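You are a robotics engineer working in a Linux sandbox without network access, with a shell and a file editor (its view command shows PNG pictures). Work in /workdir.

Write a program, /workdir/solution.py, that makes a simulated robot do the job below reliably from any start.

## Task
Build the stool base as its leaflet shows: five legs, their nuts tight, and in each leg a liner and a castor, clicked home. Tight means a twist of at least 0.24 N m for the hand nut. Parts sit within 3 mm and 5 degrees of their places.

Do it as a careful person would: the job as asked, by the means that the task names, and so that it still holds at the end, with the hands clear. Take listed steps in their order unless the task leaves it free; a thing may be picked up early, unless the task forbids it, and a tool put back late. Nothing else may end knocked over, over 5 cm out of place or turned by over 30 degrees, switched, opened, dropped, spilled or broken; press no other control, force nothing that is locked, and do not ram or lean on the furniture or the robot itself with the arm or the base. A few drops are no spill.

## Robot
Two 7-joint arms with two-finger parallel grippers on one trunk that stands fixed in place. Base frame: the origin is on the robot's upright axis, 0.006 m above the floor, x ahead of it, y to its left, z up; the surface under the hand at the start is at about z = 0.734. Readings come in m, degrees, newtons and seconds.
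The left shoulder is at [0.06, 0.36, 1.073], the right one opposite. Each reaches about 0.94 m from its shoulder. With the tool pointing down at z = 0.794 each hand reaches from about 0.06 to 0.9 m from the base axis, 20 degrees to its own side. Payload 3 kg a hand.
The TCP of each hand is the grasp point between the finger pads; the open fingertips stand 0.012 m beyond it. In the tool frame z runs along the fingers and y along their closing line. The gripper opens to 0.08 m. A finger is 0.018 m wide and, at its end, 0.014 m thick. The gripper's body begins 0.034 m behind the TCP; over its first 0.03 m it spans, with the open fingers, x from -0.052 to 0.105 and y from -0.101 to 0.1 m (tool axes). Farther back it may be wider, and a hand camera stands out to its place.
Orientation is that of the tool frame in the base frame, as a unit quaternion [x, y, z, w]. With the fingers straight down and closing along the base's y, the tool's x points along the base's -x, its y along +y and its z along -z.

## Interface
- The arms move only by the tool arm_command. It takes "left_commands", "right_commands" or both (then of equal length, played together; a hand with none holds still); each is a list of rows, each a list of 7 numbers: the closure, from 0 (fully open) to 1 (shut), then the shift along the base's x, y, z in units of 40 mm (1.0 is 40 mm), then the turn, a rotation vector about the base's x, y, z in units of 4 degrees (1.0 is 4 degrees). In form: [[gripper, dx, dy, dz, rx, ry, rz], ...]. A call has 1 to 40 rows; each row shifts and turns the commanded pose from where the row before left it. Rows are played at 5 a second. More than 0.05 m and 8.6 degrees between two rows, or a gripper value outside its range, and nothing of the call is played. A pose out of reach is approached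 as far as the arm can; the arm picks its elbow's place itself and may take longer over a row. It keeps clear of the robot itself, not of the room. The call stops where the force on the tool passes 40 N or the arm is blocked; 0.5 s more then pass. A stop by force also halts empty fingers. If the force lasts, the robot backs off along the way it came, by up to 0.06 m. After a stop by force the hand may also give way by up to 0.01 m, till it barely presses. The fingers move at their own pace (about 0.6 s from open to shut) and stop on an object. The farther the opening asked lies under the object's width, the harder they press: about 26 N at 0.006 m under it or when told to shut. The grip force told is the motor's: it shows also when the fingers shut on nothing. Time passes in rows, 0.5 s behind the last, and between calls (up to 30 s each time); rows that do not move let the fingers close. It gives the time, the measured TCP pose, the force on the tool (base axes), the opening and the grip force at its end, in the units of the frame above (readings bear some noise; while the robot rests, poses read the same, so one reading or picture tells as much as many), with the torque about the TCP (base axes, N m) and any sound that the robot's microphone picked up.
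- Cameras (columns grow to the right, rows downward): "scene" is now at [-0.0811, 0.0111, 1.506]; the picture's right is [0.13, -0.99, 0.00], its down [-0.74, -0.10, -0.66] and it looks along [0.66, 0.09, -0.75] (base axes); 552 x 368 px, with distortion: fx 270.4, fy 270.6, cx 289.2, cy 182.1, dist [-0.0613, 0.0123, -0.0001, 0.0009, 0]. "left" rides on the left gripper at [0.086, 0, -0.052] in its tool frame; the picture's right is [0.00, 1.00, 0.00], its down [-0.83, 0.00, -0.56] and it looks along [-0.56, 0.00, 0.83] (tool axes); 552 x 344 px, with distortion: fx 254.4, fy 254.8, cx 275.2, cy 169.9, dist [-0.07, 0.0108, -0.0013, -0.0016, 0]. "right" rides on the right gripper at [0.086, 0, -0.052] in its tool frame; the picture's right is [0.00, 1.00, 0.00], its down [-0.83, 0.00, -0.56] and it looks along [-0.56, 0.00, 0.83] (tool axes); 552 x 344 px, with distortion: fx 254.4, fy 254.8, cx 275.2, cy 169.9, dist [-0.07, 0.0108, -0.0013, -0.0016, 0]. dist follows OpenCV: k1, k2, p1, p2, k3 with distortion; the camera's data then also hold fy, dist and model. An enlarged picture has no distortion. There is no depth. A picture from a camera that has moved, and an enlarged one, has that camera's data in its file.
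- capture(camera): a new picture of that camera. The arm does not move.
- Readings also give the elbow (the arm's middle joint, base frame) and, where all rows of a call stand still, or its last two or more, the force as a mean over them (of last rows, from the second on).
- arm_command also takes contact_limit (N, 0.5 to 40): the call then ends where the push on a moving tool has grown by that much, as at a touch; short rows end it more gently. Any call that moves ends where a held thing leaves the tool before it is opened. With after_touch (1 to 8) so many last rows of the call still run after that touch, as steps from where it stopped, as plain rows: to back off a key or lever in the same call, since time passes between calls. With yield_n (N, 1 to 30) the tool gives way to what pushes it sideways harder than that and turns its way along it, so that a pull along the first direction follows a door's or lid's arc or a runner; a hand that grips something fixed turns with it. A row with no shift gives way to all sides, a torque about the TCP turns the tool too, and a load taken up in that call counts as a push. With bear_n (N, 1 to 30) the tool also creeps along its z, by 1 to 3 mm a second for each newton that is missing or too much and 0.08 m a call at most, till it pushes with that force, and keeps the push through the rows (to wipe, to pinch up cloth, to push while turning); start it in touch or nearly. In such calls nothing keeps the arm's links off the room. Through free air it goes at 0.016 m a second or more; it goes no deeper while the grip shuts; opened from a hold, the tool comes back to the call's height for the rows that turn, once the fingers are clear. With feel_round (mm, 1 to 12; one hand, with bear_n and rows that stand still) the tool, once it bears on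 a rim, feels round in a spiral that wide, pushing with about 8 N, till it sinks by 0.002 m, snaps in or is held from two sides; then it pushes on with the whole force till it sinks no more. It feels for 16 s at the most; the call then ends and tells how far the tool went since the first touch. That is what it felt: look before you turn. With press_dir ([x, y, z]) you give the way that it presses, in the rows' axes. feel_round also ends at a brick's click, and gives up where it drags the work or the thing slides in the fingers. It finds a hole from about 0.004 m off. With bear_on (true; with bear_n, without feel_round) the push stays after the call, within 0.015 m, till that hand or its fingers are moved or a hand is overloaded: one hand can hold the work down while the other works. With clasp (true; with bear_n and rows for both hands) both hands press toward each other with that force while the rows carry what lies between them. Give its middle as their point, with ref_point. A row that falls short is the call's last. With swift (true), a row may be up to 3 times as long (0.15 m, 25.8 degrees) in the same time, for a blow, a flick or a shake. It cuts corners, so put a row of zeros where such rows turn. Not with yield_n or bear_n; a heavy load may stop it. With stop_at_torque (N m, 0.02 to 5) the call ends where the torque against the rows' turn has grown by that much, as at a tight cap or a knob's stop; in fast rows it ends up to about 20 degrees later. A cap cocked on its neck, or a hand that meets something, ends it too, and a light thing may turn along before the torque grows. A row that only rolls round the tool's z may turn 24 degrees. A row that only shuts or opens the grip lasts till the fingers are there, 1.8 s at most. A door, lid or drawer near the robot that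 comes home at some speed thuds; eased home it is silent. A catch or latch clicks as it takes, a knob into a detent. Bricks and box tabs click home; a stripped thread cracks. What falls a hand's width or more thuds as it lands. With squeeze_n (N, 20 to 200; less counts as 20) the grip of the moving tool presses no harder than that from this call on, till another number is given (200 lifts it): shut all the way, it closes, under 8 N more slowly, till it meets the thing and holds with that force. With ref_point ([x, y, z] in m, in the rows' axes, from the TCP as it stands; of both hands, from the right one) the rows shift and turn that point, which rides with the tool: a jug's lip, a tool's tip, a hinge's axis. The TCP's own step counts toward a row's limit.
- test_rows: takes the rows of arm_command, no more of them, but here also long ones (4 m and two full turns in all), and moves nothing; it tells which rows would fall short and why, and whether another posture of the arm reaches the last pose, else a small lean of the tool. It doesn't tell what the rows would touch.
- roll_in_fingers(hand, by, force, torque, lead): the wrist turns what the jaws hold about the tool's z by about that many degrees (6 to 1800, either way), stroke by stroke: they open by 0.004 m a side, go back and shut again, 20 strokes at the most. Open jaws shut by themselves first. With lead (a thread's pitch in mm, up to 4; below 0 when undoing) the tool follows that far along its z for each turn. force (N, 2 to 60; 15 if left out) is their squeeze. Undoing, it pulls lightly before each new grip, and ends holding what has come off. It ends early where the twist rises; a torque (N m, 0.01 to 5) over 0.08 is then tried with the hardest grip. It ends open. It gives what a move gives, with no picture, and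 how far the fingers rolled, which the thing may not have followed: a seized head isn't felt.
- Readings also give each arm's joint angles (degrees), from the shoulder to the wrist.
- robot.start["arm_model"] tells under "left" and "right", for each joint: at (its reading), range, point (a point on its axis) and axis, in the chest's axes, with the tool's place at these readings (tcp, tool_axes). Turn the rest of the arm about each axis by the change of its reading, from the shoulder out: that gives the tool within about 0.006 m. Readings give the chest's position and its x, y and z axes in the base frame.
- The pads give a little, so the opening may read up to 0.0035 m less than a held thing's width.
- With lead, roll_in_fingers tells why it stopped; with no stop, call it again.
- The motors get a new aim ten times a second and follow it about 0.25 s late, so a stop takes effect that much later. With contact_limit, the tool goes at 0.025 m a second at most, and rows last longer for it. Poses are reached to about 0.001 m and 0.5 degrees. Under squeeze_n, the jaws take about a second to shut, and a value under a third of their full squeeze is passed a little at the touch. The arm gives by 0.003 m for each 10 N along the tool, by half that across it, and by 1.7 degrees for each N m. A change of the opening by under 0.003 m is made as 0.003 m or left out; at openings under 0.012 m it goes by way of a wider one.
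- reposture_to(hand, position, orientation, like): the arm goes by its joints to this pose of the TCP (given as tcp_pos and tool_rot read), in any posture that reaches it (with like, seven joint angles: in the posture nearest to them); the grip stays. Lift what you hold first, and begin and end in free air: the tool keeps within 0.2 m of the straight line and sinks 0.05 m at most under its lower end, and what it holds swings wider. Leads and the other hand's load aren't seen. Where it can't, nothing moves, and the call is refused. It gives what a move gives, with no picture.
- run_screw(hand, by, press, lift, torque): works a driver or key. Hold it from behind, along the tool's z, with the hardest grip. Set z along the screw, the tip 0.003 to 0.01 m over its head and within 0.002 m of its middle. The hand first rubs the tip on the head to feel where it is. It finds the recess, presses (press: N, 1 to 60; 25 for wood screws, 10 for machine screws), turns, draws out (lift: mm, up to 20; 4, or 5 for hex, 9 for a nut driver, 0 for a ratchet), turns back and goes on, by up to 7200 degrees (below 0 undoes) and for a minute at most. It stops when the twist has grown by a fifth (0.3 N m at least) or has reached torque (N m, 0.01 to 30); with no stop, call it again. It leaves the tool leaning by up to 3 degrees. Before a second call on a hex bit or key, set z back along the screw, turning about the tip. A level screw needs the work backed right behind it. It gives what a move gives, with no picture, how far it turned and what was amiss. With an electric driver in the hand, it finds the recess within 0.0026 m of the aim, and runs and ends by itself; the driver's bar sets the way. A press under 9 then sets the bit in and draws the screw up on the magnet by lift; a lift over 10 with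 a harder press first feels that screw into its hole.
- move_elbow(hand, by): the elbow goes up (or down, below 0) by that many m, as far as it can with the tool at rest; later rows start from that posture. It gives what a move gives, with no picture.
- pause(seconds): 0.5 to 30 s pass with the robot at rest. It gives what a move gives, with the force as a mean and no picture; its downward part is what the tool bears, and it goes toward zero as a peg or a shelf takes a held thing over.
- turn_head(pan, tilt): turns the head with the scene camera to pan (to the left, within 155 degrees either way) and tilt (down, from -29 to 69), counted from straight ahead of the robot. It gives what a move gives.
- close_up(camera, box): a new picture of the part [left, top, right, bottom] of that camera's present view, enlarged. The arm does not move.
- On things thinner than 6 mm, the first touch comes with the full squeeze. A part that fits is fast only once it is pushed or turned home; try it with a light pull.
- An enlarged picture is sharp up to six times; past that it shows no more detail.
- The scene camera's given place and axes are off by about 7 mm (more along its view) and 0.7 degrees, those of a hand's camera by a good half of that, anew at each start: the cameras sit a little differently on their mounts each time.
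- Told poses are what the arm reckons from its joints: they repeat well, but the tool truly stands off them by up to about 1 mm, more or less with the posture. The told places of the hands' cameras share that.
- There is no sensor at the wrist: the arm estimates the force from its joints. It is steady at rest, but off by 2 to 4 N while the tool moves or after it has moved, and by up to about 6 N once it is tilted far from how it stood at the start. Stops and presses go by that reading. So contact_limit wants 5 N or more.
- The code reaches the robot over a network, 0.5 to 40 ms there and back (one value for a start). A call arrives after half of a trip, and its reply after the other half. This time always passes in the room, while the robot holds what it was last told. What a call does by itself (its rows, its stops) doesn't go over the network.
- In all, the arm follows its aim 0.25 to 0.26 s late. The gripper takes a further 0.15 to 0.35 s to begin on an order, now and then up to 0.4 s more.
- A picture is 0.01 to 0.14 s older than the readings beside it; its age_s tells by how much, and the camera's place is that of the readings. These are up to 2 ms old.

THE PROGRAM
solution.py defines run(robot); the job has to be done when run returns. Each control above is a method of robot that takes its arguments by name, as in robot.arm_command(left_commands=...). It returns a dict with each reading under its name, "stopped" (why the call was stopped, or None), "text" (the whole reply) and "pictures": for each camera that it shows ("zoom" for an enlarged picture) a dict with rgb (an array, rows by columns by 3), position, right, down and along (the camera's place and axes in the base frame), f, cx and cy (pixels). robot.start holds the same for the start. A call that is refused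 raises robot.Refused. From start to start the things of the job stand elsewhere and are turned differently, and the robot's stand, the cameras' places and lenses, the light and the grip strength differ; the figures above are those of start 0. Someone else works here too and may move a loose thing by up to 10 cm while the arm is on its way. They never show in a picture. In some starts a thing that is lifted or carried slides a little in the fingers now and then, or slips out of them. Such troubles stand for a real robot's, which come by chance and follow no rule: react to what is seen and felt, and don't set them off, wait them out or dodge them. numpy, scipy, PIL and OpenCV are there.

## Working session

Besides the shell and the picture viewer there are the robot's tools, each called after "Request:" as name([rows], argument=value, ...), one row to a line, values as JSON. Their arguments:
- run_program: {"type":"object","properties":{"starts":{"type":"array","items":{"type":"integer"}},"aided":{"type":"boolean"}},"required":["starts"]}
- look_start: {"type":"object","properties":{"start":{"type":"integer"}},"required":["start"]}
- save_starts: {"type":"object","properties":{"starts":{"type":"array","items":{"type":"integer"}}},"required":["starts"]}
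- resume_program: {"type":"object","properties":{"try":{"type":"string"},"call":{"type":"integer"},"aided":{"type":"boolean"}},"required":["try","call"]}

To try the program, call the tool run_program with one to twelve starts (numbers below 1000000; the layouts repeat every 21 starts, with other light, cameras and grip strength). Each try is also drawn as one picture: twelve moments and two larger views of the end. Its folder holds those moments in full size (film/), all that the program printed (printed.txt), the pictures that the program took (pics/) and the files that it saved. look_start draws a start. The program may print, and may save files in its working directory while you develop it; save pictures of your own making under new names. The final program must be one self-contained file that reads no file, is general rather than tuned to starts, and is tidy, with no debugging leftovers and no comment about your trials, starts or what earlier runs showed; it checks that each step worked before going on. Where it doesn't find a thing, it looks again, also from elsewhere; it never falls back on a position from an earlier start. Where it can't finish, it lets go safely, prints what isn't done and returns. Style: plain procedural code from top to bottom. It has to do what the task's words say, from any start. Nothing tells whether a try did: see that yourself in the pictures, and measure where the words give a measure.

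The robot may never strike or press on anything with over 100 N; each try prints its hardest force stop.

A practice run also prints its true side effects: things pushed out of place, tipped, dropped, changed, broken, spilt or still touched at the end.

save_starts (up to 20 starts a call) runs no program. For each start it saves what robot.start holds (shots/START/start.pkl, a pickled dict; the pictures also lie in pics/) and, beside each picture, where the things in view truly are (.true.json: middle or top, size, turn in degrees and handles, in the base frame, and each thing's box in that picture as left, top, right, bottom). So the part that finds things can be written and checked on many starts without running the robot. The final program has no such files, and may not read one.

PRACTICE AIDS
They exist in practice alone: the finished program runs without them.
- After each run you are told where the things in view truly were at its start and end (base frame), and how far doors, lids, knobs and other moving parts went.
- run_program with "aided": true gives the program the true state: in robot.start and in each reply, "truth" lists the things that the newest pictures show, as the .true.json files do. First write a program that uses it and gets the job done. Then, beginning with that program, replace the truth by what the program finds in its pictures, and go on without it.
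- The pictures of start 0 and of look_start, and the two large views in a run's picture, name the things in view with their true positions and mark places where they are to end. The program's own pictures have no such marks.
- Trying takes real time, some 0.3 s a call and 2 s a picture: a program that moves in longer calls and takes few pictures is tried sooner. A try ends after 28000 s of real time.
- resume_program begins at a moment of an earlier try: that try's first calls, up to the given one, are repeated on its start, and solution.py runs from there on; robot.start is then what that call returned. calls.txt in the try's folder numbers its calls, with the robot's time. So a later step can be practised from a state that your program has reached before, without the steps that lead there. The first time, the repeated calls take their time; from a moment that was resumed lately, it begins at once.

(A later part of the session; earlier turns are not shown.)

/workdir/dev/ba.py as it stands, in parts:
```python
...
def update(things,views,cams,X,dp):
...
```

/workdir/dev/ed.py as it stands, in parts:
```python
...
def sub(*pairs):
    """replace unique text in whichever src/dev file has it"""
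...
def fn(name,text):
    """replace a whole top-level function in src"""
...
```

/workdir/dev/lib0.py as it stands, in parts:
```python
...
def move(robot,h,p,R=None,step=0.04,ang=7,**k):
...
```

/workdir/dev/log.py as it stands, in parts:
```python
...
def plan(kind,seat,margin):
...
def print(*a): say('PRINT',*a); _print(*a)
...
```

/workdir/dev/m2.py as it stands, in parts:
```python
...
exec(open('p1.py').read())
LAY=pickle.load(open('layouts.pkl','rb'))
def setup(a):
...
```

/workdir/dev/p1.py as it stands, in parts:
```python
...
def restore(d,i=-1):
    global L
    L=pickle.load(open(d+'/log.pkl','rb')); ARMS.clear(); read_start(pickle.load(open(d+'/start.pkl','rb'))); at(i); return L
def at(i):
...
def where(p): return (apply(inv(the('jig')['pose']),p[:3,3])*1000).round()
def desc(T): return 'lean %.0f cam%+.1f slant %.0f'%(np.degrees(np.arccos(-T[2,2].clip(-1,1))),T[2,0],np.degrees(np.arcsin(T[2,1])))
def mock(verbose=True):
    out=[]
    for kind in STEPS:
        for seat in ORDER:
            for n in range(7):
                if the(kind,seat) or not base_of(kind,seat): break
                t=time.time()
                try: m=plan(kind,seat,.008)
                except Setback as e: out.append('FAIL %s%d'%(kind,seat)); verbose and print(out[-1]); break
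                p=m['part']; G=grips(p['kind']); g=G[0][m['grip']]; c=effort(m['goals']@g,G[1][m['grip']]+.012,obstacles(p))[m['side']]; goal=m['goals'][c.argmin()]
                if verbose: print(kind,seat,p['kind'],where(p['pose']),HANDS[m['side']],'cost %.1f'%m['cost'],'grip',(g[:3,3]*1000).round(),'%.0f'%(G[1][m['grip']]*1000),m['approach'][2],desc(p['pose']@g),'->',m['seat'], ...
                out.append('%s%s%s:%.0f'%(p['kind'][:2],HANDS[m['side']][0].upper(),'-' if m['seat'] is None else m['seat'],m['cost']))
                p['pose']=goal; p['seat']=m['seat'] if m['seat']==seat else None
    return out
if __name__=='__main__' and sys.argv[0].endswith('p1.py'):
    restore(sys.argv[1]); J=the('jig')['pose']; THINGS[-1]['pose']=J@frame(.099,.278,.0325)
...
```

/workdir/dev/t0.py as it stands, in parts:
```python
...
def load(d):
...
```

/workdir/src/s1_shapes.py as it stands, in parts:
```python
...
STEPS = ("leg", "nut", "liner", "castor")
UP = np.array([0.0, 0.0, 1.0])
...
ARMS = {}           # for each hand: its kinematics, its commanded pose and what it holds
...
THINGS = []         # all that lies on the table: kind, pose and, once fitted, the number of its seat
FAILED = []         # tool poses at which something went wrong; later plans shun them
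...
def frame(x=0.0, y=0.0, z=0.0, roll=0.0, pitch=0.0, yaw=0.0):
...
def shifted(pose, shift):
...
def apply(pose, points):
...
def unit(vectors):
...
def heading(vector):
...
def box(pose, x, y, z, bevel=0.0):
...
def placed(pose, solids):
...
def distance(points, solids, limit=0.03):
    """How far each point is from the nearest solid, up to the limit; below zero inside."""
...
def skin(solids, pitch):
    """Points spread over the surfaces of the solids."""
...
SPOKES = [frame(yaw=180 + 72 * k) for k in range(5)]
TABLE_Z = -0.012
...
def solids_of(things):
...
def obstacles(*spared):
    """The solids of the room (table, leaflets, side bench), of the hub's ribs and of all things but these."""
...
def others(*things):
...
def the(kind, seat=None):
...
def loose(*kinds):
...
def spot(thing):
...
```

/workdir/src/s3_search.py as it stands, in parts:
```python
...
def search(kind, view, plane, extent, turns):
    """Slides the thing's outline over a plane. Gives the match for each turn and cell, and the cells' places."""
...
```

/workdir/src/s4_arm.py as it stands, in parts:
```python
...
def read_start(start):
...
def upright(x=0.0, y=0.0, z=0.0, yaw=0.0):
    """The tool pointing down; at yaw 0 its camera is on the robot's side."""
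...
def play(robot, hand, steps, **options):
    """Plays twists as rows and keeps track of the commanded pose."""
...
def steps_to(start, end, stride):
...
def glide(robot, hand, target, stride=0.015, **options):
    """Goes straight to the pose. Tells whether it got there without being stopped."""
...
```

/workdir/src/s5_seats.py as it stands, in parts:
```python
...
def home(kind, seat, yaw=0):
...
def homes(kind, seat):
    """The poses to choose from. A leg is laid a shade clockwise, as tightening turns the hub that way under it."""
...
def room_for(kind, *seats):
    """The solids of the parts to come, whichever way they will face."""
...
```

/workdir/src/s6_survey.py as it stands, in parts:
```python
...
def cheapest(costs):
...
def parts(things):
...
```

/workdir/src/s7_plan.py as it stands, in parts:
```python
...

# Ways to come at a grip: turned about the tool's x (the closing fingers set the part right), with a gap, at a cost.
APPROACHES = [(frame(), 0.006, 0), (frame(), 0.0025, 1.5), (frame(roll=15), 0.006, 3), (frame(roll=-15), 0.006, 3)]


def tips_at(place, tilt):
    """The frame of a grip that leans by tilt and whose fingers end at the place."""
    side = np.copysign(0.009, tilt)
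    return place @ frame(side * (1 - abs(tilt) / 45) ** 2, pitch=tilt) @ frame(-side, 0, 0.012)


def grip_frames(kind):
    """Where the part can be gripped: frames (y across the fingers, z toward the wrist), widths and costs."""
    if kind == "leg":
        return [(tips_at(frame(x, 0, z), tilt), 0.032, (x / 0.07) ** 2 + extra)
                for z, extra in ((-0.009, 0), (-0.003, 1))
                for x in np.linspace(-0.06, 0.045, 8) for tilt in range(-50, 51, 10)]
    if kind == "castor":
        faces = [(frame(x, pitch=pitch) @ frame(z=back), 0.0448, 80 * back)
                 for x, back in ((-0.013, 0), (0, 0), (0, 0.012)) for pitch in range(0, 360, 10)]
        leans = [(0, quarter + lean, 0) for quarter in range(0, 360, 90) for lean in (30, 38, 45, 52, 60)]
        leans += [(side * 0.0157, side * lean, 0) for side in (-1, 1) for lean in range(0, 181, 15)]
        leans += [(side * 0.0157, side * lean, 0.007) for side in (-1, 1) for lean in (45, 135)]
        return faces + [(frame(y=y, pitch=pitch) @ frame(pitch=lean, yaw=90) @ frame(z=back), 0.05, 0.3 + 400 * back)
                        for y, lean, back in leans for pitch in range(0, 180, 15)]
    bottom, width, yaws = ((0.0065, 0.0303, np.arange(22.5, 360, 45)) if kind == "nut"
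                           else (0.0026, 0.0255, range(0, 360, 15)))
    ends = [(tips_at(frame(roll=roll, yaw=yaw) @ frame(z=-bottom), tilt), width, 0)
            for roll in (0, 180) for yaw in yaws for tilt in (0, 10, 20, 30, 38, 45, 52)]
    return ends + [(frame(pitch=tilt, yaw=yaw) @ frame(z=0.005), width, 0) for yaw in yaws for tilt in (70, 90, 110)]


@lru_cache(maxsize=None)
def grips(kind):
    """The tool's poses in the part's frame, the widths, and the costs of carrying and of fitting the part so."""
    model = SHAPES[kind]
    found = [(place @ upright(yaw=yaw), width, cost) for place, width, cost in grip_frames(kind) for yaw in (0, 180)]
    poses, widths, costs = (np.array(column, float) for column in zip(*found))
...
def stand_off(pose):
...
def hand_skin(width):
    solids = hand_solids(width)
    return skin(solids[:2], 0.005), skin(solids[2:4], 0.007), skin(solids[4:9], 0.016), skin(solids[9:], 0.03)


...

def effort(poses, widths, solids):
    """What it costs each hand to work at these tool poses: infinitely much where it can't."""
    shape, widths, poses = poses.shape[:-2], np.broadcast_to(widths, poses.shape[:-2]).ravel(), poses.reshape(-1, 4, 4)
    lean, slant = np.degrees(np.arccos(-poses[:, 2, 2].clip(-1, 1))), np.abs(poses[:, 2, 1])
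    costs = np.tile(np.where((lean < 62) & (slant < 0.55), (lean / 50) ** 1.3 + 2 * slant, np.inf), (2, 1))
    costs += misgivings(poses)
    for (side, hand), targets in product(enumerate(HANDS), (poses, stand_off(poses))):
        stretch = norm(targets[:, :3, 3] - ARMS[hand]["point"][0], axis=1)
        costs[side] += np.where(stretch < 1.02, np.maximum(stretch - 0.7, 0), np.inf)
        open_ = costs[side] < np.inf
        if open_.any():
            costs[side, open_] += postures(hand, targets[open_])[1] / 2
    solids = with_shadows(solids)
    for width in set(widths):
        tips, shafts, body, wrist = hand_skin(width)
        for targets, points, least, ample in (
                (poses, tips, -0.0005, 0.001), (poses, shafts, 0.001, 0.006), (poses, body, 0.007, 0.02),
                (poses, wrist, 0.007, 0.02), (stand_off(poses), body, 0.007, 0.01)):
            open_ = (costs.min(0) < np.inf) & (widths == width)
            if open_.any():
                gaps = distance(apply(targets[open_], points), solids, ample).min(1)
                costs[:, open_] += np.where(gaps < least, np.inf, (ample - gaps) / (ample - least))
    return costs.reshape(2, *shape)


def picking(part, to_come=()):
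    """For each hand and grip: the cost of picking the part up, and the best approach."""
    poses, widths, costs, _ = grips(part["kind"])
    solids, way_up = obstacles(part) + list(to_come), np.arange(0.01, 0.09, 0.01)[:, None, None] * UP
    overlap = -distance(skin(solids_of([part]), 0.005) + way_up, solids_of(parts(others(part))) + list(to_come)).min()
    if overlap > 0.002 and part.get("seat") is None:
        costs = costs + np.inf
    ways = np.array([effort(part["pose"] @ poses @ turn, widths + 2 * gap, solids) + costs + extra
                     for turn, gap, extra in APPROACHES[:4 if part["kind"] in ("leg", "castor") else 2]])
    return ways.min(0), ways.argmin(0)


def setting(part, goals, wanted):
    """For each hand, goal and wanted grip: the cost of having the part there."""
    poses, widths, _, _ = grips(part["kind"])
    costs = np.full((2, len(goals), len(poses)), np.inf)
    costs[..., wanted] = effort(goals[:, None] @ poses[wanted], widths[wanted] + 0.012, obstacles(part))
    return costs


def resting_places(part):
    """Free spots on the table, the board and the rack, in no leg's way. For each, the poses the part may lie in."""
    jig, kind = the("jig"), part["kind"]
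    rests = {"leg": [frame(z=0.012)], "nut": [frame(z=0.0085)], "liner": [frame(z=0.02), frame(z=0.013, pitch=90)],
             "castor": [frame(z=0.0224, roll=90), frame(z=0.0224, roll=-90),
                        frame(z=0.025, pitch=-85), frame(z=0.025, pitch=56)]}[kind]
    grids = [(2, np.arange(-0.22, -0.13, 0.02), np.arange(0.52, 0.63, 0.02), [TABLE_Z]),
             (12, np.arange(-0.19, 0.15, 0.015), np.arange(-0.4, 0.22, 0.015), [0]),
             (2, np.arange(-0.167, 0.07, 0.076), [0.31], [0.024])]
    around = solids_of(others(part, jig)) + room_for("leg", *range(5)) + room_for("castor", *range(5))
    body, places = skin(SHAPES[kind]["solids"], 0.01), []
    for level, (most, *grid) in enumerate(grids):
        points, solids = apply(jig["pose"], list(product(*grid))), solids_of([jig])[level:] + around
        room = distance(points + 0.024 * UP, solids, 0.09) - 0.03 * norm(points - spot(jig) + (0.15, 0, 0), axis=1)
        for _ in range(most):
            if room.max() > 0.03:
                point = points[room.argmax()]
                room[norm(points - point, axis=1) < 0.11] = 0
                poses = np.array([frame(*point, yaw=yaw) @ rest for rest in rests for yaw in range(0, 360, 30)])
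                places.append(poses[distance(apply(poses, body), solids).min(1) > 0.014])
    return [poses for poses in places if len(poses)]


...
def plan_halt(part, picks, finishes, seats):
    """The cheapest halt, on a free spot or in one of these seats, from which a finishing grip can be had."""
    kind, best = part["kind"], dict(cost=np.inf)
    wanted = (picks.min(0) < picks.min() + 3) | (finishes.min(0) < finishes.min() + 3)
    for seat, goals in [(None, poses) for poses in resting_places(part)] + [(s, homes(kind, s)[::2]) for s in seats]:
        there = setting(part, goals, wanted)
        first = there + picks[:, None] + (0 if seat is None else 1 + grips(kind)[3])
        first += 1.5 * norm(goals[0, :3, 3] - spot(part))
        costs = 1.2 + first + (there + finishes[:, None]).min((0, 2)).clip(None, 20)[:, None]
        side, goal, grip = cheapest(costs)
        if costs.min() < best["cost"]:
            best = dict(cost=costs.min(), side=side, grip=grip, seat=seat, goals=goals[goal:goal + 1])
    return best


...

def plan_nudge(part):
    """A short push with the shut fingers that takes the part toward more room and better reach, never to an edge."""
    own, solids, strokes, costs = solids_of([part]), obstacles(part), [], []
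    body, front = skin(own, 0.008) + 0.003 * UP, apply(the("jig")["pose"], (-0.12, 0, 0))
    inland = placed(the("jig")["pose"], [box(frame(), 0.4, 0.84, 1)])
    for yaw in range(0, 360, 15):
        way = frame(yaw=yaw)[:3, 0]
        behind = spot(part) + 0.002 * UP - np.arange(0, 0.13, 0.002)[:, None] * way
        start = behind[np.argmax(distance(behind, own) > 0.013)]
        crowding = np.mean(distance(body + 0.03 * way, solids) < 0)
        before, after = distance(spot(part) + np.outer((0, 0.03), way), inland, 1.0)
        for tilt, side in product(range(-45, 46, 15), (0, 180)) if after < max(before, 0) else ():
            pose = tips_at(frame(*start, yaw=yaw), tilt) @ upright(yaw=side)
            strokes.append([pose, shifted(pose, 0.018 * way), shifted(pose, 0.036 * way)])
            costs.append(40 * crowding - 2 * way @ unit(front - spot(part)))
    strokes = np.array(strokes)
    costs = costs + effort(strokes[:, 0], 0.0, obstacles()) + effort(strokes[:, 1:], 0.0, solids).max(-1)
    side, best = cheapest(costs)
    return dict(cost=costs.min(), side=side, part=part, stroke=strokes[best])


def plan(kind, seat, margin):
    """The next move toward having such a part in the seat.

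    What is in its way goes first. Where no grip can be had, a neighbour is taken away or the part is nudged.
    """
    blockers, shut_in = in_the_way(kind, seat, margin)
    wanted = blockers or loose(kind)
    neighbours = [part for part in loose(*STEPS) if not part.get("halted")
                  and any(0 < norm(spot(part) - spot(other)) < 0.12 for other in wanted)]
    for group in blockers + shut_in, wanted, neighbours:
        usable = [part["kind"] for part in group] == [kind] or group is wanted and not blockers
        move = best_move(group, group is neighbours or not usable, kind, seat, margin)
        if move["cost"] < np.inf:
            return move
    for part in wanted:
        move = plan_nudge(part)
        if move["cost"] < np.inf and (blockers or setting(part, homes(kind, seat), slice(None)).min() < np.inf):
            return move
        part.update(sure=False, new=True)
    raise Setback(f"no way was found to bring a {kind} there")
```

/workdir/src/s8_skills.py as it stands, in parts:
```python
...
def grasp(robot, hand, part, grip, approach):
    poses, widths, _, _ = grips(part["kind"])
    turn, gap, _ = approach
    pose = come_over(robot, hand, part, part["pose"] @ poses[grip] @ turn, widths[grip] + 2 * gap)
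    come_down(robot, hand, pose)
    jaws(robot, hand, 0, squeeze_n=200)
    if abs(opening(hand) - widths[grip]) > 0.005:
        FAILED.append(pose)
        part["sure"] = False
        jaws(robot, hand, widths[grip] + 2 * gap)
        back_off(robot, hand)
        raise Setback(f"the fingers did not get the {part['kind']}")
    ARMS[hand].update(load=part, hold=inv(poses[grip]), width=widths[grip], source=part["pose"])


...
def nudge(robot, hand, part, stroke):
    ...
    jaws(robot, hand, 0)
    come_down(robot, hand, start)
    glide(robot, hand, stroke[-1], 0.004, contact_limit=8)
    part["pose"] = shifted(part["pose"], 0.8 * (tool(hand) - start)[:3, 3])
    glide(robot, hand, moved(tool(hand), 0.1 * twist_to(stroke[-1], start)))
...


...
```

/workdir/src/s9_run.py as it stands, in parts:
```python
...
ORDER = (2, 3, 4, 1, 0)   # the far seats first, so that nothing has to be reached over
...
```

```bash
cd /workdir/dev; cat > e25.py <<'E'
from ed import *
fn('grip_frames','''def grip_frames(kind):
    """Where the part can be gripped: frames (y across the fingers, z toward the wrist), widths and costs."""
    if kind == "leg":
        sides = [(0, 0.0075, 0.032, 0), (0, 0.0015, 0.032, 1), (180, 0.0015, 0.032, 1),
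                 (90, 0.002, 0.021, 0), (-90, 0.002, 0.021, 0)]
        return [(tips_at(frame(x, 0, -0.0015, roll) @ frame(z=-deep), tilt), width, (x / 0.07) ** 2 + extra)
                for roll, deep, width, extra in sides
                for x in np.linspace(-0.06, 0.045, 8) for tilt in range(-50, 51, 10)]
    if kind == "castor":
        faces = [(frame(x, pitch=pitch) @ frame(z=back), 0.0448, 80 * back)
                 for x, back in ((-0.013, 0), (0, 0), (0, 0.012)) for pitch in range(0, 360, 10)]
        leans = [(0, quarter + lean, 0) for quarter in range(0, 360, 90) for lean in (30, 38, 45, 52, 60)]
        leans += [(side * 0.0157, side * lean, 0) for side in (-1, 1) for lean in range(0, 181, 15)]
        leans += [(side * 0.0157, side * lean, 0.007) for side in (-1, 1) for lean in (45, 135)]
        return faces + [(frame(y=y, pitch=pitch) @ frame(pitch=lean, yaw=90) @ frame(z=back), 0.05, 0.3 + 400 * back)
                        for y, lean, back in leans for pitch in range(0, 180, 15)]
    if kind == "nut":
        yaws, middle = np.arange(22.5, 360, 45), 0.0025
        ends = [(0, 0.0065, 0.0303, 0), (180, 0.0065, 0.0303, 0), (0, -0.0015, 0.0303, 2), (180, 0.0035, 0.0303, 2)]
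    else:
        yaws, middle = range(0, 360, 15), 0
        ends = [(0, 0.0026, 0.0255, 0), (180, 0.0026, 0.0255, 0), (180, -0.011, 0.017, 1)]
    return [(tips_at(frame(roll=roll, yaw=yaw) @ frame(z=-deep), tilt), width, cost)
            for roll, deep, width, cost in ends for yaw in yaws for tilt in (0, 10, 20, 30, 38, 45, 52)] + [
        (frame(z=middle, pitch=tilt, yaw=yaw) @ frame(z=0.005), ends[0][2], 0) for yaw in yaws for tilt in (70, 90, 110)]
''')
sub('''    return skin(solids[:2], 0.005), skin(solids[2:4], 0.007), skin(solids[4:9], 0.016), skin(solids[9:], 0.03)''',
'''    return (skin(solids[:2], 0.005), skin(solids[2:4], 0.007), skin(solids[4:9], 0.016), skin(solids[9:], 0.03),
            skin(solids[4:9], 0.006))''',
'''        tips, shafts, body, wrist = hand_skin(width)
        for targets, points, least, ample in (
                (poses, tips, -0.0005, 0.001), (poses, shafts, 0.001, 0.006), (poses, body, 0.007, 0.02),
                (poses, wrist, 0.007, 0.02), (stand_off(poses), body, 0.007, 0.01)):
            open_ = (costs.min(0) < np.inf) & (widths == width)
            if open_.any():
                gaps = distance(apply(targets[open_], points), solids, ample).min(1)
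                costs[:, open_] += np.where(gaps < least, np.inf, (ample - gaps) / (ample - least))
''','''        tips, shafts, body, wrist, fine_body = hand_skin(width)
        for targets, points, least, ample in (
                (poses, tips, -0.0005, 0.001), (poses, shafts, 0.001, 0.006), (poses, body, clear, 0.02),
                (poses, wrist, 0.007, 0.02), (stand_off(poses), body, 0.007, 0.01), (poses, fine_body, clear, 0.007)):
            open_ = (costs.min(0) < np.inf) & (widths == width)
            if open_.any() and least < ample:
                gaps = distance(apply(targets[open_], points), solids, ample).min(1)
                costs[:, open_] += np.where(gaps < least, np.inf, (ample - gaps) / (ample - least))
''','''def effort(poses, widths, solids):
    """What it costs each hand to work at these tool poses: infinitely much where it can't."""''',
'''def effort(poses, widths, solids, clear=0.007):
    """What it costs each hand to work at these tool poses, its body that clear: infinitely much where it can't."""''',
'''# Ways to come at a grip: turned about the tool's x (the closing fingers set the part right), with a gap, at a cost.
APPROACHES = [(frame(), 0.006, 0), (frame(), 0.0025, 1.5), (frame(roll=15), 0.006, 3), (frame(roll=-15), 0.006, 3)]
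''','''# Ways to come at a grip: turned about the tool's x (the closing fingers set the part right),
# with a gap at each finger, with a clearance for the hand's body, at a cost.
APPROACHES = [(frame(), 0.006, 0.007, 0), (frame(), 0.0025, 0.007, 1.5), (frame(), 0.003, 0.0025, 6),
              (frame(roll=15), 0.006, 0.007, 3), (frame(roll=-15), 0.006, 0.007, 3)]

# The poses in which a part stays put on a flat top.
RESTS = {
    "leg": [frame(z=0.012), frame(z=0.0183, roll=90), frame(z=0.0183, roll=-90), frame(z=0.012, roll=180)],
    "nut": [frame(z=0.0085), frame(z=0.0085, roll=180)]
    + [frame(z=0.0149, pitch=90) @ frame(yaw=spin) for spin in np.arange(22.5, 360, 45)],
    "liner": [frame(z=0.02), frame(z=0.004, roll=180)]
    + [frame(z=0.0136, pitch=80) @ frame(yaw=spin) for spin in range(0, 360, 30)],
    "castor": [frame(z=0.0224, roll=90), frame(z=0.0224, roll=-90),
               frame(z=0.025, pitch=-85), frame(z=0.025, pitch=56)],
}
''','''widths + 2 * gap, solids) + costs + extra
                     for turn, gap, extra in APPROACHES[:4 if part["kind"] in ("leg", "castor") else 2]])''',
'''widths + 2 * gap, solids, clear) + costs + extra
                     for turn, gap, clear, extra in APPROACHES[:5 if part["kind"] in ("leg", "castor") else 3]])''',
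'''    rests = {"leg": [frame(z=0.012)], "nut": [frame(z=0.0085)], "liner": [frame(z=0.02), frame(z=0.013, pitch=90)],
             "castor": [frame(z=0.0224, roll=90), frame(z=0.0224, roll=-90),
                        frame(z=0.025, pitch=-85), frame(z=0.025, pitch=56)]}[kind]
''','''    rests = [rest for rest in RESTS[kind] if rest[2, 2] > part["pose"][2, 2] - 0.7 or kind == "castor"]
''','turn, gap, _ = approach','turn, gap, _, _ = approach',"m['approach'][2]","m['approach'][3]")
E
python3 e25.py; sed -i "s/m\['approach'\]\[2\]/m['approach'][3]/" p1.py
cat > mc.py <<'E'
# Monte Carlo: drop one part somewhere, run the planner till it is seated
import sys; A=sys.argv[1:]; sys.argv=['x']
exec(open('p1.py').read())
LAY=pickle.load(open('layouts.pkl','rb')); KEYS=sorted(LAY)
def scene(kind,seed):
    rng=np.random.default_rng(seed); s=KEYS[rng.integers(len(KEYS))]
    ARMS.clear(); read_start(pickle.load(open(LAY[s]['run']+'/start.pkl','rb'))); THINGS[:]=[dict(t,seat=None) for t in LAY[s]['things']]; FAILED.clear(); J=the('jig')['pose']
    for k in STEPS[:STEPS.index(kind)+1]:
        for seat in ORDER[:5-(k==kind)]: loose(k)[0].update(pose=shifted(home(k,seat),-.008*UP*(k=='nut')),seat=seat)
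    p=loose(kind)[0]
    for t in loose(*STEPS):
        while t is not p and t['kind']=='castor' and distance(skin(solids_of([t]),.005)+.003*UP,solids_of(parts(others(t,p)))+room_for('leg',0)+solids_of(THINGS[:2])*('was' in t)).min()<.002:
            t.update(was=1,pose=J@frame(rng.uniform(-.19,.15),rng.uniform(-.4,.2),.0224,roll=90,yaw=rng.uniform(0,360)))
    R={'leg':[frame(z=.012),frame(z=.0173,roll=90),frame(z=.0173,roll=-90)],'nut':[frame(z=.0085),frame(z=.0085,roll=180),frame(z=.0085,roll=180),frame(z=.0149,pitch=90)@frame(yaw=22.5)],'liner':[frame(z=.02),frame(z=.004,roll=180),frame(z=.0136,pitch=75),frame(z=.0136,pitch=75)],'castor':RESTS['castor']}[kind]
    while 1:
        r=rng.integers(len(R)); p['pose']=J@frame(rng.uniform(-.2,.19),rng.uniform(-.1,.25)*(-1.3 if kind=='leg' else 1),0,yaw=rng.uniform(0,360))@R[r]
        if kind=='liner': p['pose']=p['pose']@frame(yaw=rng.uniform(0,360))
        if distance(skin(solids_of([p]),.004)+.002*UP,solids_of(others(p))).min()>0.0005: return s,p
def solve(kind,seed,verbose=False):
    s,p0=scene(kind,seed); out=[]; t=time.time(); w=where(p0['pose']); tilt=np.degrees(np.arccos(p0['pose'][2,2].clip(-1,1)))
    loc=[apply(inv(sp),w/1000)*1000 for sp in SPOKES]; k=np.argmax([l[0] for l in loc])
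    for n in range(10):
        try: m=plan(kind,0,.008)
        except Setback: out.append('FAIL'); break
        p=m['part']
        if 'stroke' in m:
            if 'outcome' in m: p['pose']=m['outcome']
            else: p['pose']=shifted(p['pose'],.85*(m['stroke'][-1]-m['stroke'][0])[:3,3])
            out.append('N%s:%.0f'%(p['kind'][:2],m['cost'])); verbose and print(out[-1],where(p['pose'])); continue
        G=grips(p['kind']); g=G[0][m['grip']]; c=effort(m['goals']@g,G[1][m['grip']]+.012,obstacles(p))[m['side']]
        verbose and print(p['kind'],where(p['pose']),desc(p['pose']@g),m['approach'][3],'->',where(m['goals'][c.argmin()]),desc(m['goals'][c.argmin()]@g))
        p.update(pose=m['goals'][c.argmin()],seat=m['seat'],halted=True); out.append('%s%s%.0f:%.0f'%(p['kind'][:2],'LR'[m['side']],np.degrees(np.arccos(p['pose'][2,2].clip(-1,1))),m['cost']))
        if the(kind,0): break
    else: out.append('LOOP')
    ok=the(kind,0) is not None
    print('ok ' if ok else 'BAD',kind,seed,'lay',s,'leg%d r%.0f y%.0f t%.0f'%(k,*loc[k][:2],tilt),' '.join(out),'%.0fs'%(time.time()-t),flush=True)
if __name__=='__main__' and A:
    for a in A[1:]:
        for seed in (range(*map(int,a.split('-'))) if '-' in a else [int(a)]): solve(A[0],seed,'-' not in a)
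E
(timeout 560 python3 mc.py nut 0-40 > /tmp/n.txt 2>&1 &  timeout 560 python3 mc.py liner 0-40 > /tmp/l.txt 2>&1; wait); cat /tmp/n.txt /tmp/l.txt
```

```text
BAD nut 0 lay 81 leg3 r223 y108 t180 nuL180:22 nuR180:22 nuR180:22 nuR180:22 nuR180:22 nuR180:22 nuR180:22 nuR180:22 nuR180:22 nuR180:22 LOOP 298s
BAD nut 1 lay 75 leg0 r78 y-48 t180 FAIL 1s
ok  liner 0 lay 81 leg3 r223 y108 t75 liL0:9 87s
BAD liner 1 lay 75 leg0 r78 y-48 t75 FAIL 1s
```

```bash
cd /workdir/dev; cat > e26.py <<'E'
from ed import *
fn('setting','''def setting(part, goals, wanted):
    """For each hand, goal and wanted grip: the cost of having the part there. Equal tool poses are costed once."""
    poses, widths, _, _ = grips(part["kind"])
    tools, costs = goals[:, None] @ poses, np.full((2, len(goals), len(poses)), np.inf)
    goal, grip = np.nonzero(wanted & ((np.abs(tools[..., 2, 1]) < 0.1) | (part["kind"] == "castor")))
    keys = np.rint(1e4 * np.c_[tools[goal, grip].reshape(-1, 16), widths[grip]]).astype(int)
    _, first, same = np.unique(keys, axis=0, return_index=True, return_inverse=True)
    distinct = effort(tools[goal[first], grip[first]], widths[grip[first]] + 0.012, obstacles(part))
    costs[:, goal, grip] = distinct[:, same.ravel()]
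    return costs
''')
sub('frame(z=0.0136, pitch=80) @ frame(yaw=spin) for spin in range(0, 360, 30)','frame(z=0.013, pitch=90) @ frame(yaw=spin) for spin in range(0, 360, 15)',
'homes(kind, seat), slice(None))','homes(kind, seat), True)',
'''    grids = [(2, np.arange(-0.22, -0.13, 0.02), np.arange(0.52, 0.63, 0.02), [TABLE_Z]),
             (12, np.arange(-0.19, 0.15, 0.015), np.arange(-0.4, 0.22, 0.015), [0]),
             (2, np.arange(-0.167, 0.07, 0.076), [0.31], [0.024])]
''','''    small = kind in ("nut", "liner")
    grids = [(0 if small else 2, np.arange(-0.22, -0.13, 0.02), np.arange(0.52, 0.63, 0.02), [TABLE_Z]),
             (3 if small else 12, np.arange(-0.19, 0.15, 0.015), np.arange(-0.4, 0.22, 0.015), [0]),
             (3 if small else 2, np.arange(-0.167, 0.07, 0.038), [0.285 if small else 0.31], [0.024])]
''','.min((0, 2)).clip(None, 20)[:, None]','.min((0, 2)).clip(None, later)[:, None]',
'''        costs = 1.2 + first +''','''        later = 20 - 4 * goals[:, 2, 2] * (kind != "castor")
        costs = 1.2 + first +''',
'''from which a finishing grip can be had."""''','''from which a finishing grip can be had.

    Where there is none, a later halt has to do the rest, and the part should at least come nearer to upright.
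    """''')
E
python3 e26.py; (timeout 560 python3 mc.py nut 0-40 > /tmp/n.txt 2>&1 &  timeout 560 python3 mc.py liner 0-40 > /tmp/l.txt 2>&1; wait); cat /tmp/n.txt /tmp/l.txt
```

```text
ok  nut 0 lay 81 leg3 r223 y108 t180 nuL180:25 nuL90:23 nuL90:4 nuL0:2 9s
BAD nut 1 lay 75 leg0 r78 y-48 t180 FAIL 1s
ok  nut 2 lay 81 leg4 r137 y-80 t180 nuL180:35 nuL90:23 nuL90:4 nuL0:2 9s
ok  nut 3 lay 80 leg4 r205 y47 t0 nuL0:3 0s
ok  nut 4 lay 79 leg4 r236 y62 t90 nuL90:4 nuL0:3 3s
BAD nut 5 lay 78 leg3 r236 y70 t180 nuL180:27 nuL180:25 nuL180:25 nuL180:25 nuL180:25 nuL180:25 nuL180:25 nuL180:25 nuL180:25 nuL180:25 LOOP 31s
BAD nut 6 lay 74 leg4 r153 y25 t180 FAIL 1s
BAD nut 7 lay 83 leg2 r82 y-46 t180 FAIL 1s
BAD nut 8 lay 79 leg3 r134 y-52 t180 Nnu:1 Nnu:1 FAIL 3s
BAD nut 9 lay 74 leg0 r175 y98 t180 nuR180:26 nuR180:26 nuR180:26 nuR180:26 nuR180:26 nuR180:26 nuR180:26 nuR180:26 nuR180:26 nuR180:26 LOOP 31s
ok  nut 10 lay 80 leg4 r217 y54 t90 caL90:4 nuL90:12 nuL0:3 12s
ok  nut 11 lay 66 leg4 r267 y70 t0 nuL0:4 1s
BAD nut 12 lay 77 leg2 r157 y72 t180 FAIL 1s
ok  nut 13 lay 82 leg3 r217 y70 t90 caL90:4 nuL90:5 nuL0:3 10s
BAD nut 14 lay 66 leg4 r88 y18 t180 FAIL 1s
BAD nut 15 lay 82 leg3 r108 y-52 t180 Nnu:0 FAIL 2s
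BAD nut 16 lay 76 leg2 r88 y-50 t180 Nnu:10 FAIL 2s
BAD nut 17 lay 79 leg0 r116 y-35 t90 caL90:4 FAIL 8s
BAD nut 18 lay 82 leg4 r114 y-58 t90 caL90:4 Nnu:-1 FAIL 9s
BAD nut 19 lay 77 leg2 r133 y91 t180 FAIL 1s
ok  nut 20 lay 82 leg0 r172 y65 t0 nuL0:1 1s
ok  nut 21 lay 71 leg4 r130 y-80 t90 nuL90:12 nuL0:4 3s
BAD nut 22 lay 80 leg0 r122 y69 t180 nuR180:35 nuR180:25 nuR180:25 nuR180:25 nuR180:25 nuR180:25 nuR180:25 nuR180:25 nuR180:25 nuR180:25 LOOP 31s
ok  nut 23 lay 63 leg4 r172 y-114 t180 nuL180:26 nuL90:9 nuL0:4 7s
BAD nut 24 lay 72 leg4 r109 y9 t180 FAIL 1s
BAD nut 25 lay 75 leg0 r153 y21 t180 FAIL 1s
BAD nut 26 lay 81 leg3 r149 y6 t180 FAIL 1s
ok  nut 27 lay 63 leg3 r235 y47 t180 nuL180:26 nuL90:10 nuL0:4 7s
BAD nut 28 lay 78 leg0 r193 y48 t90 caR90:4 Nnu:-1 Nnu:-0 FAIL 10s
BAD nut 29 lay 82 leg0 r192 y-38 t180 caL90:4 FAIL 8s
BAD nut 30 lay 64 leg3 r120 y-70 t0 FAIL 1s
ok  nut 31 lay 76 leg4 r245 y122 t0 nuL0:1 1s
BAD nut 32 lay 81 leg4 r207 y-139 t0 liL0:1 liL0:2 FAIL 5s
BAD nut 33 lay 81 leg0 r181 y60 t180 nuR180:26 nuR180:26 nuR180:26 nuR180:26 nuR180:26 nuR180:26 nuR180:26 nuR180:26 nuR180:26 nuR180:26 LOOP 28s
BAD nut 34 lay 64 leg2 r122 y70 t0 FAIL 1s
ok  nut 35 lay 64 leg0 r200 y-59 t0 nuR0:1 1s
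BAD nut 36 lay 72 leg0 r104 y50 t180 Nnu:2 FAIL 2s
BAD nut 37 lay 66 leg4 r79 y54 t180 FAIL 1s
ok  nut 38 lay 69 leg4 r176 y51 t180 nuL180:35 nuL90:9 nuL0:4 6s
ok  nut 39 lay 83 leg4 r160 y-79 t180 nuL180:26 nuL90:25 nuL90:4 nuL0:2 10s
ok  liner 0 lay 81 leg3 r223 y108 t75 liL90:6 liL0:2 2s
BAD liner 1 lay 75 leg0 r78 y-48 t75 FAIL 1s
ok  liner 2 lay 81 leg4 r137 y-80 t180 liL90:26 liL90:3 liL0:2 6s
ok  liner 3 lay 80 leg4 r205 y47 t0 liL0:1 1s
ok  liner 4 lay 79 leg4 r236 y62 t75 liR0:4 0s
BAD liner 5 lay 78 leg3 r126 y-46 t0 FAIL 1s
BAD liner 6 lay 74 leg0 r152 y35 t75 FAIL 1s
BAD liner 7 lay 83 leg1 r123 y-68 t180 liR180:27 liL180:25 liL180:25 liL180:25 liL180:25 liL180:25 liL180:25 liL180:25 liL180:25 liL180:25 LOOP 37s
BAD liner 8 lay 79 leg3 r134 y-52 t180 liL180:30 liL180:25 liL180:25 liL180:25 liL180:25 liL180:25 liL180:25 liL180:25 liL180:25 liL180:25 LOOP 41s
ok  liner 9 lay 74 leg4 r243 y129 t75 liL0:10 2s
ok  liner 10 lay 80 leg4 r217 y54 t75 caL90:4 liL90:8 liL0:2 12s
ok  liner 11 lay 66 leg4 r267 y70 t0 liL0:0 1s
BAD liner 12 lay 77 leg2 r157 y72 t180 liR180:35 liR180:25 liR180:25 liR180:25 liR180:25 liR180:25 liR180:25 liR180:25 liR180:25 liR180:25 LOOP 39s
ok  liner 13 lay 82 leg3 r217 y70 t75 caL90:4 liL90:5 liL0:2 11s
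BAD liner 14 lay 66 leg4 r85 y61 t180 liL180:27 liR180:26 liR180:26 liR180:26 liR180:26 liR180:26 liR180:26 liR180:26 liR180:26 liR180:26 LOOP 38s
BAD liner 15 lay 82 leg3 r108 y-52 t75 Nli:3 FAIL 2s
BAD liner 16 lay 76 leg2 r112 y38 t75 FAIL 1s
BAD liner 17 lay 79 leg0 r116 y-35 t75 caL90:4 FAIL 9s
BAD liner 18 lay 82 leg3 r101 y53 t75 caL90:4 Nli:2 FAIL 10s
BAD liner 19 lay 77 leg2 r133 y91 t180 liL180:35 liL180:25 liL180:25 liL180:25 liL180:25 liL180:25 liL180:25 liL180:25 liL180:25 liL180:25 LOOP 38s
BAD liner 20 lay 82 leg3 r127 y50 t75 caL90:4 Nli:-1 Nli:4 FAIL 10s
ok  liner 21 lay 71 leg4 r130 y-80 t75 liL90:13 liL0:2 2s
BAD liner 22 lay 80 leg0 r122 y69 t180 liL180:27 liR180:26 liR180:25 liR180:25 liR180:25 liR180:25 liR180:25 liR180:25 liR180:25 liR180:25 LOOP 37s
ok  liner 23 lay 63 leg4 r172 y-114 t75 liL0:2 0s
BAD liner 24 lay 72 leg2 r79 y-49 t75 Nli:16 FAIL 2s
ok  liner 25 lay 75 leg4 r194 y55 t75 liL90:7 liL0:2 2s
BAD liner 26 lay 81 leg0 r131 y-77 t75 Nli:0 Nli:2 FAIL 3s
BAD liner 27 lay 63 leg3 r235 y47 t75 Nli:2 FAIL 1s
ok  liner 28 lay 78 leg0 r193 y48 t75 liL90:7 liL0:2 2s
ok  liner 29 lay 82 leg4 r225 y61 t75 liL90:11 liL0:2 2s
ok  liner 30 lay 64 leg1 r82 y-50 t0 liR0:3 1s
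BAD liner 31 lay 76 leg4 r272 y49 t75 caL90:4 FAIL 8s
ok  liner 32 lay 81 leg4 r207 y-139 t0 liL0:1 1s
ok  liner 33 lay 81 leg3 r207 y76 t0 liL0:1 1s
ok  liner 34 lay 64 leg2 r122 y70 t0 liR0:2 1s
BAD liner 35 lay 64 leg4 r214 y-45 t75 caL90:4 Nli:8 FAIL 10s
BAD liner 36 lay 72 leg4 r193 y-72 t180 liL180:26 liL180:25 liL180:25 liL180:25 liL180:25 liL180:25 liL180:25 liL180:25 liL180:25 liL180:25 LOOP 41s
BAD liner 37 lay 66 leg4 r79 y54 t75 Nli:18 FAIL 2s
BAD liner 38 lay 69 leg4 r176 y51 t180 liL180:27 liL180:25 liL180:25 liL180:25 liL180:25 liL180:25 liL180:25 liL180:25 liL180:25 liL180:25 LOOP 35s
ok  liner 39 lay 83 leg4 r160 y-79 t75 liL0:9 2s
```

```bash
cd /workdir/dev; cat > q.py <<'E'
import re,glob
n=0
for f in sorted(glob.glob('../runs/0[12]*/out.txt')):
    T=open(f).read().split('\n'); lifts=sum(' PLAN ' in l and 'NUDGE' not in l for l in T); n+=lifts
    for i,l in enumerate(T):
        if 'has slipped' in l and not any('TESTDROP' in x for x in T[i-5:i]):
            j=max(k for k in range(i) if ' PLAN ' in T[k]); p=re.search(r'PLAN \w+ \d (\w+ \[.*?\]).*-> (\w+)',T[j]); k=p[1].split()[0]
            nx=[re.search(r'(\[.*?\]).*?(tilt.*)?$',x) for x in T[i:] if 'inspect' in x and ' '+k+' ' in x and 'GONE' not in x][:1]
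            print(f[8:-8],re.sub(r'\.? +',' ',p[1]),p[2],'carried' if any('carry' in x for x in T[j:i]) else '',[re.sub(r'\.? +',' ',m[1]+str(m[2])) for m in nx])
print(n,'lifts')
E
python3 q.py
```

```text
020_start63 leg [ 174 -351 13.] 4  ['[ 171 -347 13.]tilt 0/0']
021_start64 castor [-40 400 55.] 0  ['[ 6 380 49.]tilt 52/52']
021_start75 leg [-131 -316 12.] 4  ['[-131 -321 12.]tilt 0/0']
021_start76 leg [ 102 -304 12.] 0  ['[ 102 -305 12.]tilt 0/0']
021_start79 leg [-205 -362 13.] 3  ['[-204 -361 13.]tilt 0/0']
021_start79 leg [-204 -361 13.] 3  ['[-202 -359 13.]tilt 0/0']
021_start79 castor [-140 660 11.] 3  ['[-190 -234 23.]tilt 90/0']
021_start81 leg [-205 -363 13.] 3  []
021_start83 leg [-218 -342 13.] 1  ['[ -94 -185 32.]tilt 20/20']
024_start1003 leg [ 14 -259 12.] 2  ['[ 95 -112 13.]tilt 0/0']
024_start1003 castor [ -4 212 23.] None  ['[ 1 212 23.]tilt 90/90']
024_start1003 leg [ -65 -362 12.] 1  ['[ -56 -330 13.]tilt 0/0']
024_start1016 castor [229 143 17.] None  ['[ 193 -486 -23.]tilt 128/90']
024_start1016 castor [-126 230 23.] 4  ['[-153 215 24.]tilt 85/85']
024_start2123 leg [ 100 -351 12.] 2  ['[ 132 -246 34.]tilt 0/0']
024_start2123 castor [-70 127 22.] None  ['[ 11 159 25.]tilt 113/112']
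024_start2123 castor [ 20 -325 24.] 0  ['[ 137 -321 25.]tilt 52/52']
024_start2126 castor [-131 469 12.] None  ['[ 13 341 48.]tilt 90/90']
026_start1003 castor [-225 557 13.] None  ['[-195 50 25.]tilt 52/52']
026_start1016 leg [-135 -362 12.] 1  ['[-116 -314 13.]tilt 0/0']
026_start3002 liner [-54 336 27.] 4  ['[-53 336 28.]tilt 0/0']
026_start3002 castor [131 164 22.] None  ['[ 140 -280 22.]tilt 90/0']
026_start3008 leg [ -64 -362 13.] 1  ['[ -56 -299 26.]tilt 9/9']
026_start3012 leg [ 57 -232 12.] 2  ['[ 56 -233 12.]tilt 0/0']
026_start3012 leg [-205 -362 13.] 0  ['[-166 -322 12.]tilt 0/0']
027_start1003 castor [-160 110 23.] 4  ['[-157 106 23.]tilt 90/90']
027_start1016 nut [ 99 278 32.] 4  ['[ 51 181 8.]tilt 0/0']
027_start3015 castor [-160 109 23.] 0  ['[-155 109 23.]tilt 90/90']
028_start3020 castor [-128 165 23.] None  ['[-127 166 23.]tilt 90/90']
028_start3020 castor [-146 186 22.] None  ['[-142 188 23.]tilt 90/90']
028_start3021 leg [-135 -362 12.] 1  ['[-112 -308 13.]tilt 0/0']
028_start3021 liner [ 22 338 29.] 3  ['[ 44 308 45.]tilt 0/0']
028_start3021 liner [-54 338 28.] 4  ['[-54 336 29.]tilt 0/0']
028_start3024 leg [ 175 -350 12.] 4  ['[ 145 -256 12.]tilt 0/0']
028_start3025 castor [181 323 23.] 3 carried ['[166 116 90.]tilt 0/0']
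1614 lifts
```

```bash
cd /workdir/dev; cat > e27.py <<'E'
from ed import *
sub('''# The poses in which a part stays put on a flat top.''','''# The poses in which a part may be let go on a flat top.''',
'''    + [frame(z=0.0149, pitch=90) @ frame(yaw=spin) for spin in np.arange(22.5, 360, 45)],''',
'''    + [frame(z=z, pitch=pitch) @ frame(yaw=spin)
       for z, pitch in ((0.0149, 90), (0.0164, 103)) for spin in np.arange(22.5, 360, 45)],''',
'''    + [frame(z=0.013, pitch=90) @ frame(yaw=spin) for spin in range(0, 360, 15)],''',
'''    + [frame(z=0.0136, pitch=pitch) @ frame(yaw=spin) for pitch in (76, 106) for spin in range(0, 360, 15)],''',
'''    wanted = (picks.min(0) < picks.min() + 3) | (finishes.min(0) < finishes.min() + 3)
''','''    wanted = (picks.min(0) < picks.min() + 3) | (finishes.min(0) < finishes.min() + 3) | (kind in ("nut", "liner"))
''','''        later = 20 - 4 * goals[:, 2, 2] * (kind != "castor")''',
'''        later = 24 - 8 * goals[:, 2, 2] * (kind != "castor") - 20 * (there < np.inf).any(0).mean(1)''',
'''and the part should at least come nearer to upright.''','''from a roomy spot and nearer to upright.''')
fn('plan_nudge','''def best_stroke(part, ways):
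    """The cheapest stroke with the shut fingers along one of these ways: each has points, a heading and a cost."""
    strokes, costs = [], []
    for (points, yaw, cost), tilt, side in product(ways, range(-45, 46, 15), (0, 180)):
        strokes.append([tips_at(frame(*point, yaw=yaw), tilt) @ upright(yaw=side) for point in points])
        costs.append(cost)
    strokes = np.array(strokes)
    costs += effort(strokes[:, 0], 0.0, obstacles(), 0.003) + effort(strokes[:, 1:], 0.0, obstacles(part), 0.003).max(2)
    side, best = cheapest(costs)
    return dict(cost=costs.min(), side=side, part=part, stroke=strokes[best])


def plan_nudge(part):
    """A short push that takes the part toward more room and better reach, never to an edge."""
    own, solids, ways = solids_of([part]), obstacles(part), []
    body, front = skin(own, 0.008) + 0.003 * UP, apply(the("jig")["pose"], (-0.12, 0, 0))
    inland = placed(the("jig")["pose"], [box(frame(), 0.4, 0.84, 1)])
    for yaw, length, (turn, gap) in product(range(0, 360, 15), (0.022, 0.04), ((0, 0.013), (90, 0.018))):
        way = frame(yaw=yaw)[:3, 0]
        behind = spot(part) + 0.002 * UP - np.arange(0, 0.13, 0.002)[:, None] * way
        start, ends = behind[np.argmax(distance(behind, own) > gap)], spot(part) + np.outer((0, length - 0.004), way)
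        crowding = np.mean(distance(body + ends[1] - ends[0], solids) < 0)
        gain = np.diff(distance(ends + 0.025 * UP, solids_of(others(part, the("jig"))), 0.1))[0]
        before, after = distance(ends, inland, 1.0)
        cost = 40 * crowding - 200 * gain - 30 * length * way @ unit(front - spot(part))
        ways.append((np.linspace(start, start + length * way, 3), yaw + turn, cost if after < max(before, 0) else np.inf))
    return best_stroke(part, ways)


def plan_righting(leg):
    """A stroke that rolls a leg lying on its side or its back over a lower edge, toward upright."""
    flank, ways = unit(np.cross(leg["pose"][:3, 0], UP)), []
    on_back = leg["pose"][2, 2] < -0.7
    wide, high = (0.017, 0.012) if on_back else (0.012, 0.017)
    for way in (flank, -flank) if on_back else [-flank * np.sign(flank @ leg["pose"][:3, 2])]:
        edge = frame(*spot(leg) + wide * way - high * UP, yaw=heading(way))
        rolled = skin(solids_of([dict(leg, pose=edge @ frame(pitch=90) @ inv(edge) @ leg["pose"])]), 0.008)
        free = distance(rolled + 0.008 * UP, obstacles(leg)).min() > 0.003 and abs(leg["pose"][2, 0]) < 0.06
        touch = (0.003 * (not on_back) - 2 * wide, 0, 2 * high - 0.009)
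        arc = np.array([apply(edge @ frame(pitch=pitch), touch) for pitch in (0, 0, 20, 40, 60)]) - 0.009 * way
        arc[0] -= 0.004 * way
        ways.append((arc, heading(way), 0 if free else np.inf))
    return best_stroke(leg, ways)
''')
sub('''    for group in blockers + shut_in, wanted, neighbours:
''','''    for move in (plan_righting(leg) for leg in loose("leg") if leg["pose"][2, 2] < 0.5):
        if move["cost"] < 8:
            return move
    for group in blockers + shut_in, wanted, neighbours:
''','''    What is in its way goes first. Where no grip can be had, a neighbour is taken away or the part is nudged.''',
'''    A leg that has fallen over is righted, and what is in the way goes first.
    Where no grip can be had, a neighbour is taken away or the part is nudged.''',
'''    glide(robot, hand, stroke[-1], 0.004, contact_limit=8)
''','''    play(robot, hand, [step for a, b in zip(stroke, stroke[1:]) for step in steps_to(a, b, 0.003)], contact_limit=8)
''','''    costs += effort(strokes[:, 0], 0.0, obstacles(), 0.003) + effort(strokes[:, 1:], 0.0, obstacles(part), 0.003).max(2)
''','''    costs = costs + effort(strokes[:, 0], 0.0, obstacles(), 0.003)
    open_ = costs.min(0) < np.inf
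    costs[:, open_] += effort(strokes[open_, 1:], 0.0, obstacles(part), 0.003).max(2)
''')
E
python3 e27.py; python3 - <<'E'
s=open('mc.py').read()
s=s.replace("rng.uniform(-.1,.25)*(-1.3 if kind=='leg' else 1)","rng.uniform(-.4,-.1) if kind=='leg' else rng.uniform(.12,.25)")
s=s.replace("if 'outcome' in m: p['pose']=m['outcome']","if len(m['stroke'])==5: d=unit((m['stroke'][-1]-m['stroke'][0])[:3,3]*(1,1,0)); p['pose']=frame(*spot(p)+.03*d-.005*UP,yaw=heading(p['pose'][:3,0]))")
open('mc.py','w').write(s)
E
(timeout 560 python3 mc.py nut 0-36 > /tmp/n.txt 2>&1 &  timeout 560 python3 mc.py liner 0-36 > /tmp/l.txt 2>&1; wait); grep -c ^ok /tmp/[nl].txt;  cat /tmp/n.txt /tmp/l.txt | grep -v ^ok
```

```text
/tmp/l.txt:31
/tmp/n.txt:21
BAD nut 1 lay 75 leg4 r114 y-52 t180 Nnu:2 Nnu:3 Nnu:4 FAIL 7s
BAD nut 7 lay 83 leg4 r108 y-76 t180 nuL180:40 nuR180:29 nuR180:29 nuR180:29 nuR180:29 nuR180:29 nuR180:29 nuR180:29 nuR180:29 nuR180:29 LOOP 53s
BAD nut 9 lay 74 leg3 r279 y72 t180 nuL180:29 nuL180:28 nuL180:28 nuL180:28 nuL180:28 nuL180:28 nuL180:28 nuL180:28 nuL180:28 nuL180:28 LOOP 55s
BAD nut 10 lay 80 leg4 r254 y43 t90 liL0:1 caL90:4 Nnu:2 liL0:1 Nnu:1 Nnu:1 Nnu:1 Nnu:1 Nnu:1 Nnu:-0 LOOP 22s
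BAD nut 11 lay 66 leg4 r256 y70 t180 nuL180:37 nuL180:28 nuL180:28 nuL180:28 nuL180:28 nuL180:28 nuL180:28 nuL180:28 nuL180:28 nuL180:28 LOOP 50s
BAD nut 16 lay 76 leg3 r106 y75 t180 nuL180:38 nuR180:28 nuR180:28 nuR180:28 nuR180:28 nuR180:28 nuR180:28 nuR180:28 nuR180:28 nuR180:28 LOOP 51s
BAD nut 20 lay 82 leg4 r136 y-23 t180 FAIL 1s
BAD nut 22 lay 80 leg4 r163 y75 t180 nuL180:31 nuR180:28 nuR180:28 nuR180:28 nuR180:28 nuR180:28 nuR180:28 nuR180:28 nuR180:28 nuR180:28 LOOP 53s
BAD nut 28 lay 78 leg4 r114 y-74 t180 nuL180:38 nuL180:28 nuL180:28 nuL180:28 nuL180:28 nuL180:28 nuL180:28 nuL180:28 nuL180:28 nuL180:28 LOOP 51s
BAD nut 30 lay 64 leg4 r136 y-9 t0 caL90:4 FAIL 9s
BAD liner 4 lay 79 leg4 r262 y54 t75 Nli:-5 Nli:-3 Nli:2 Nli:-1 Nli:3 Nli:-1 Nli:3 Nli:-1 Nli:3 Nli:-1 LOOP 17s
BAD liner 9 lay 74 leg4 r278 y118 t75 Nli:1 Nli:1 Nli:1 Nli:2 Nli:1 Nli:2 Nli:1 Nli:2 Nli:1 Nli:2 LOOP 12s
BAD liner 12 lay 77 leg3 r129 y73 t180 liL180:28 liL180:27 liL180:27 liL180:27 liL180:27 liL180:27 liL180:27 liL180:27 liL180:27 liL180:27 LOOP 56s
BAD liner 18 lay 82 leg3 r157 y80 t180 liL180:29 liL180:26 liL180:26 liL180:26 liL180:26 liL180:26 liL180:26 liL180:26 liL180:26 liL180:26 LOOP 52s
BAD liner 22 lay 80 leg4 r163 y75 t180 liL180:29 liL180:27 liL180:27 liL180:27 liL180:27 liL180:27 liL180:27 liL180:27 liL180:27 liL180:27 LOOP 56s
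```

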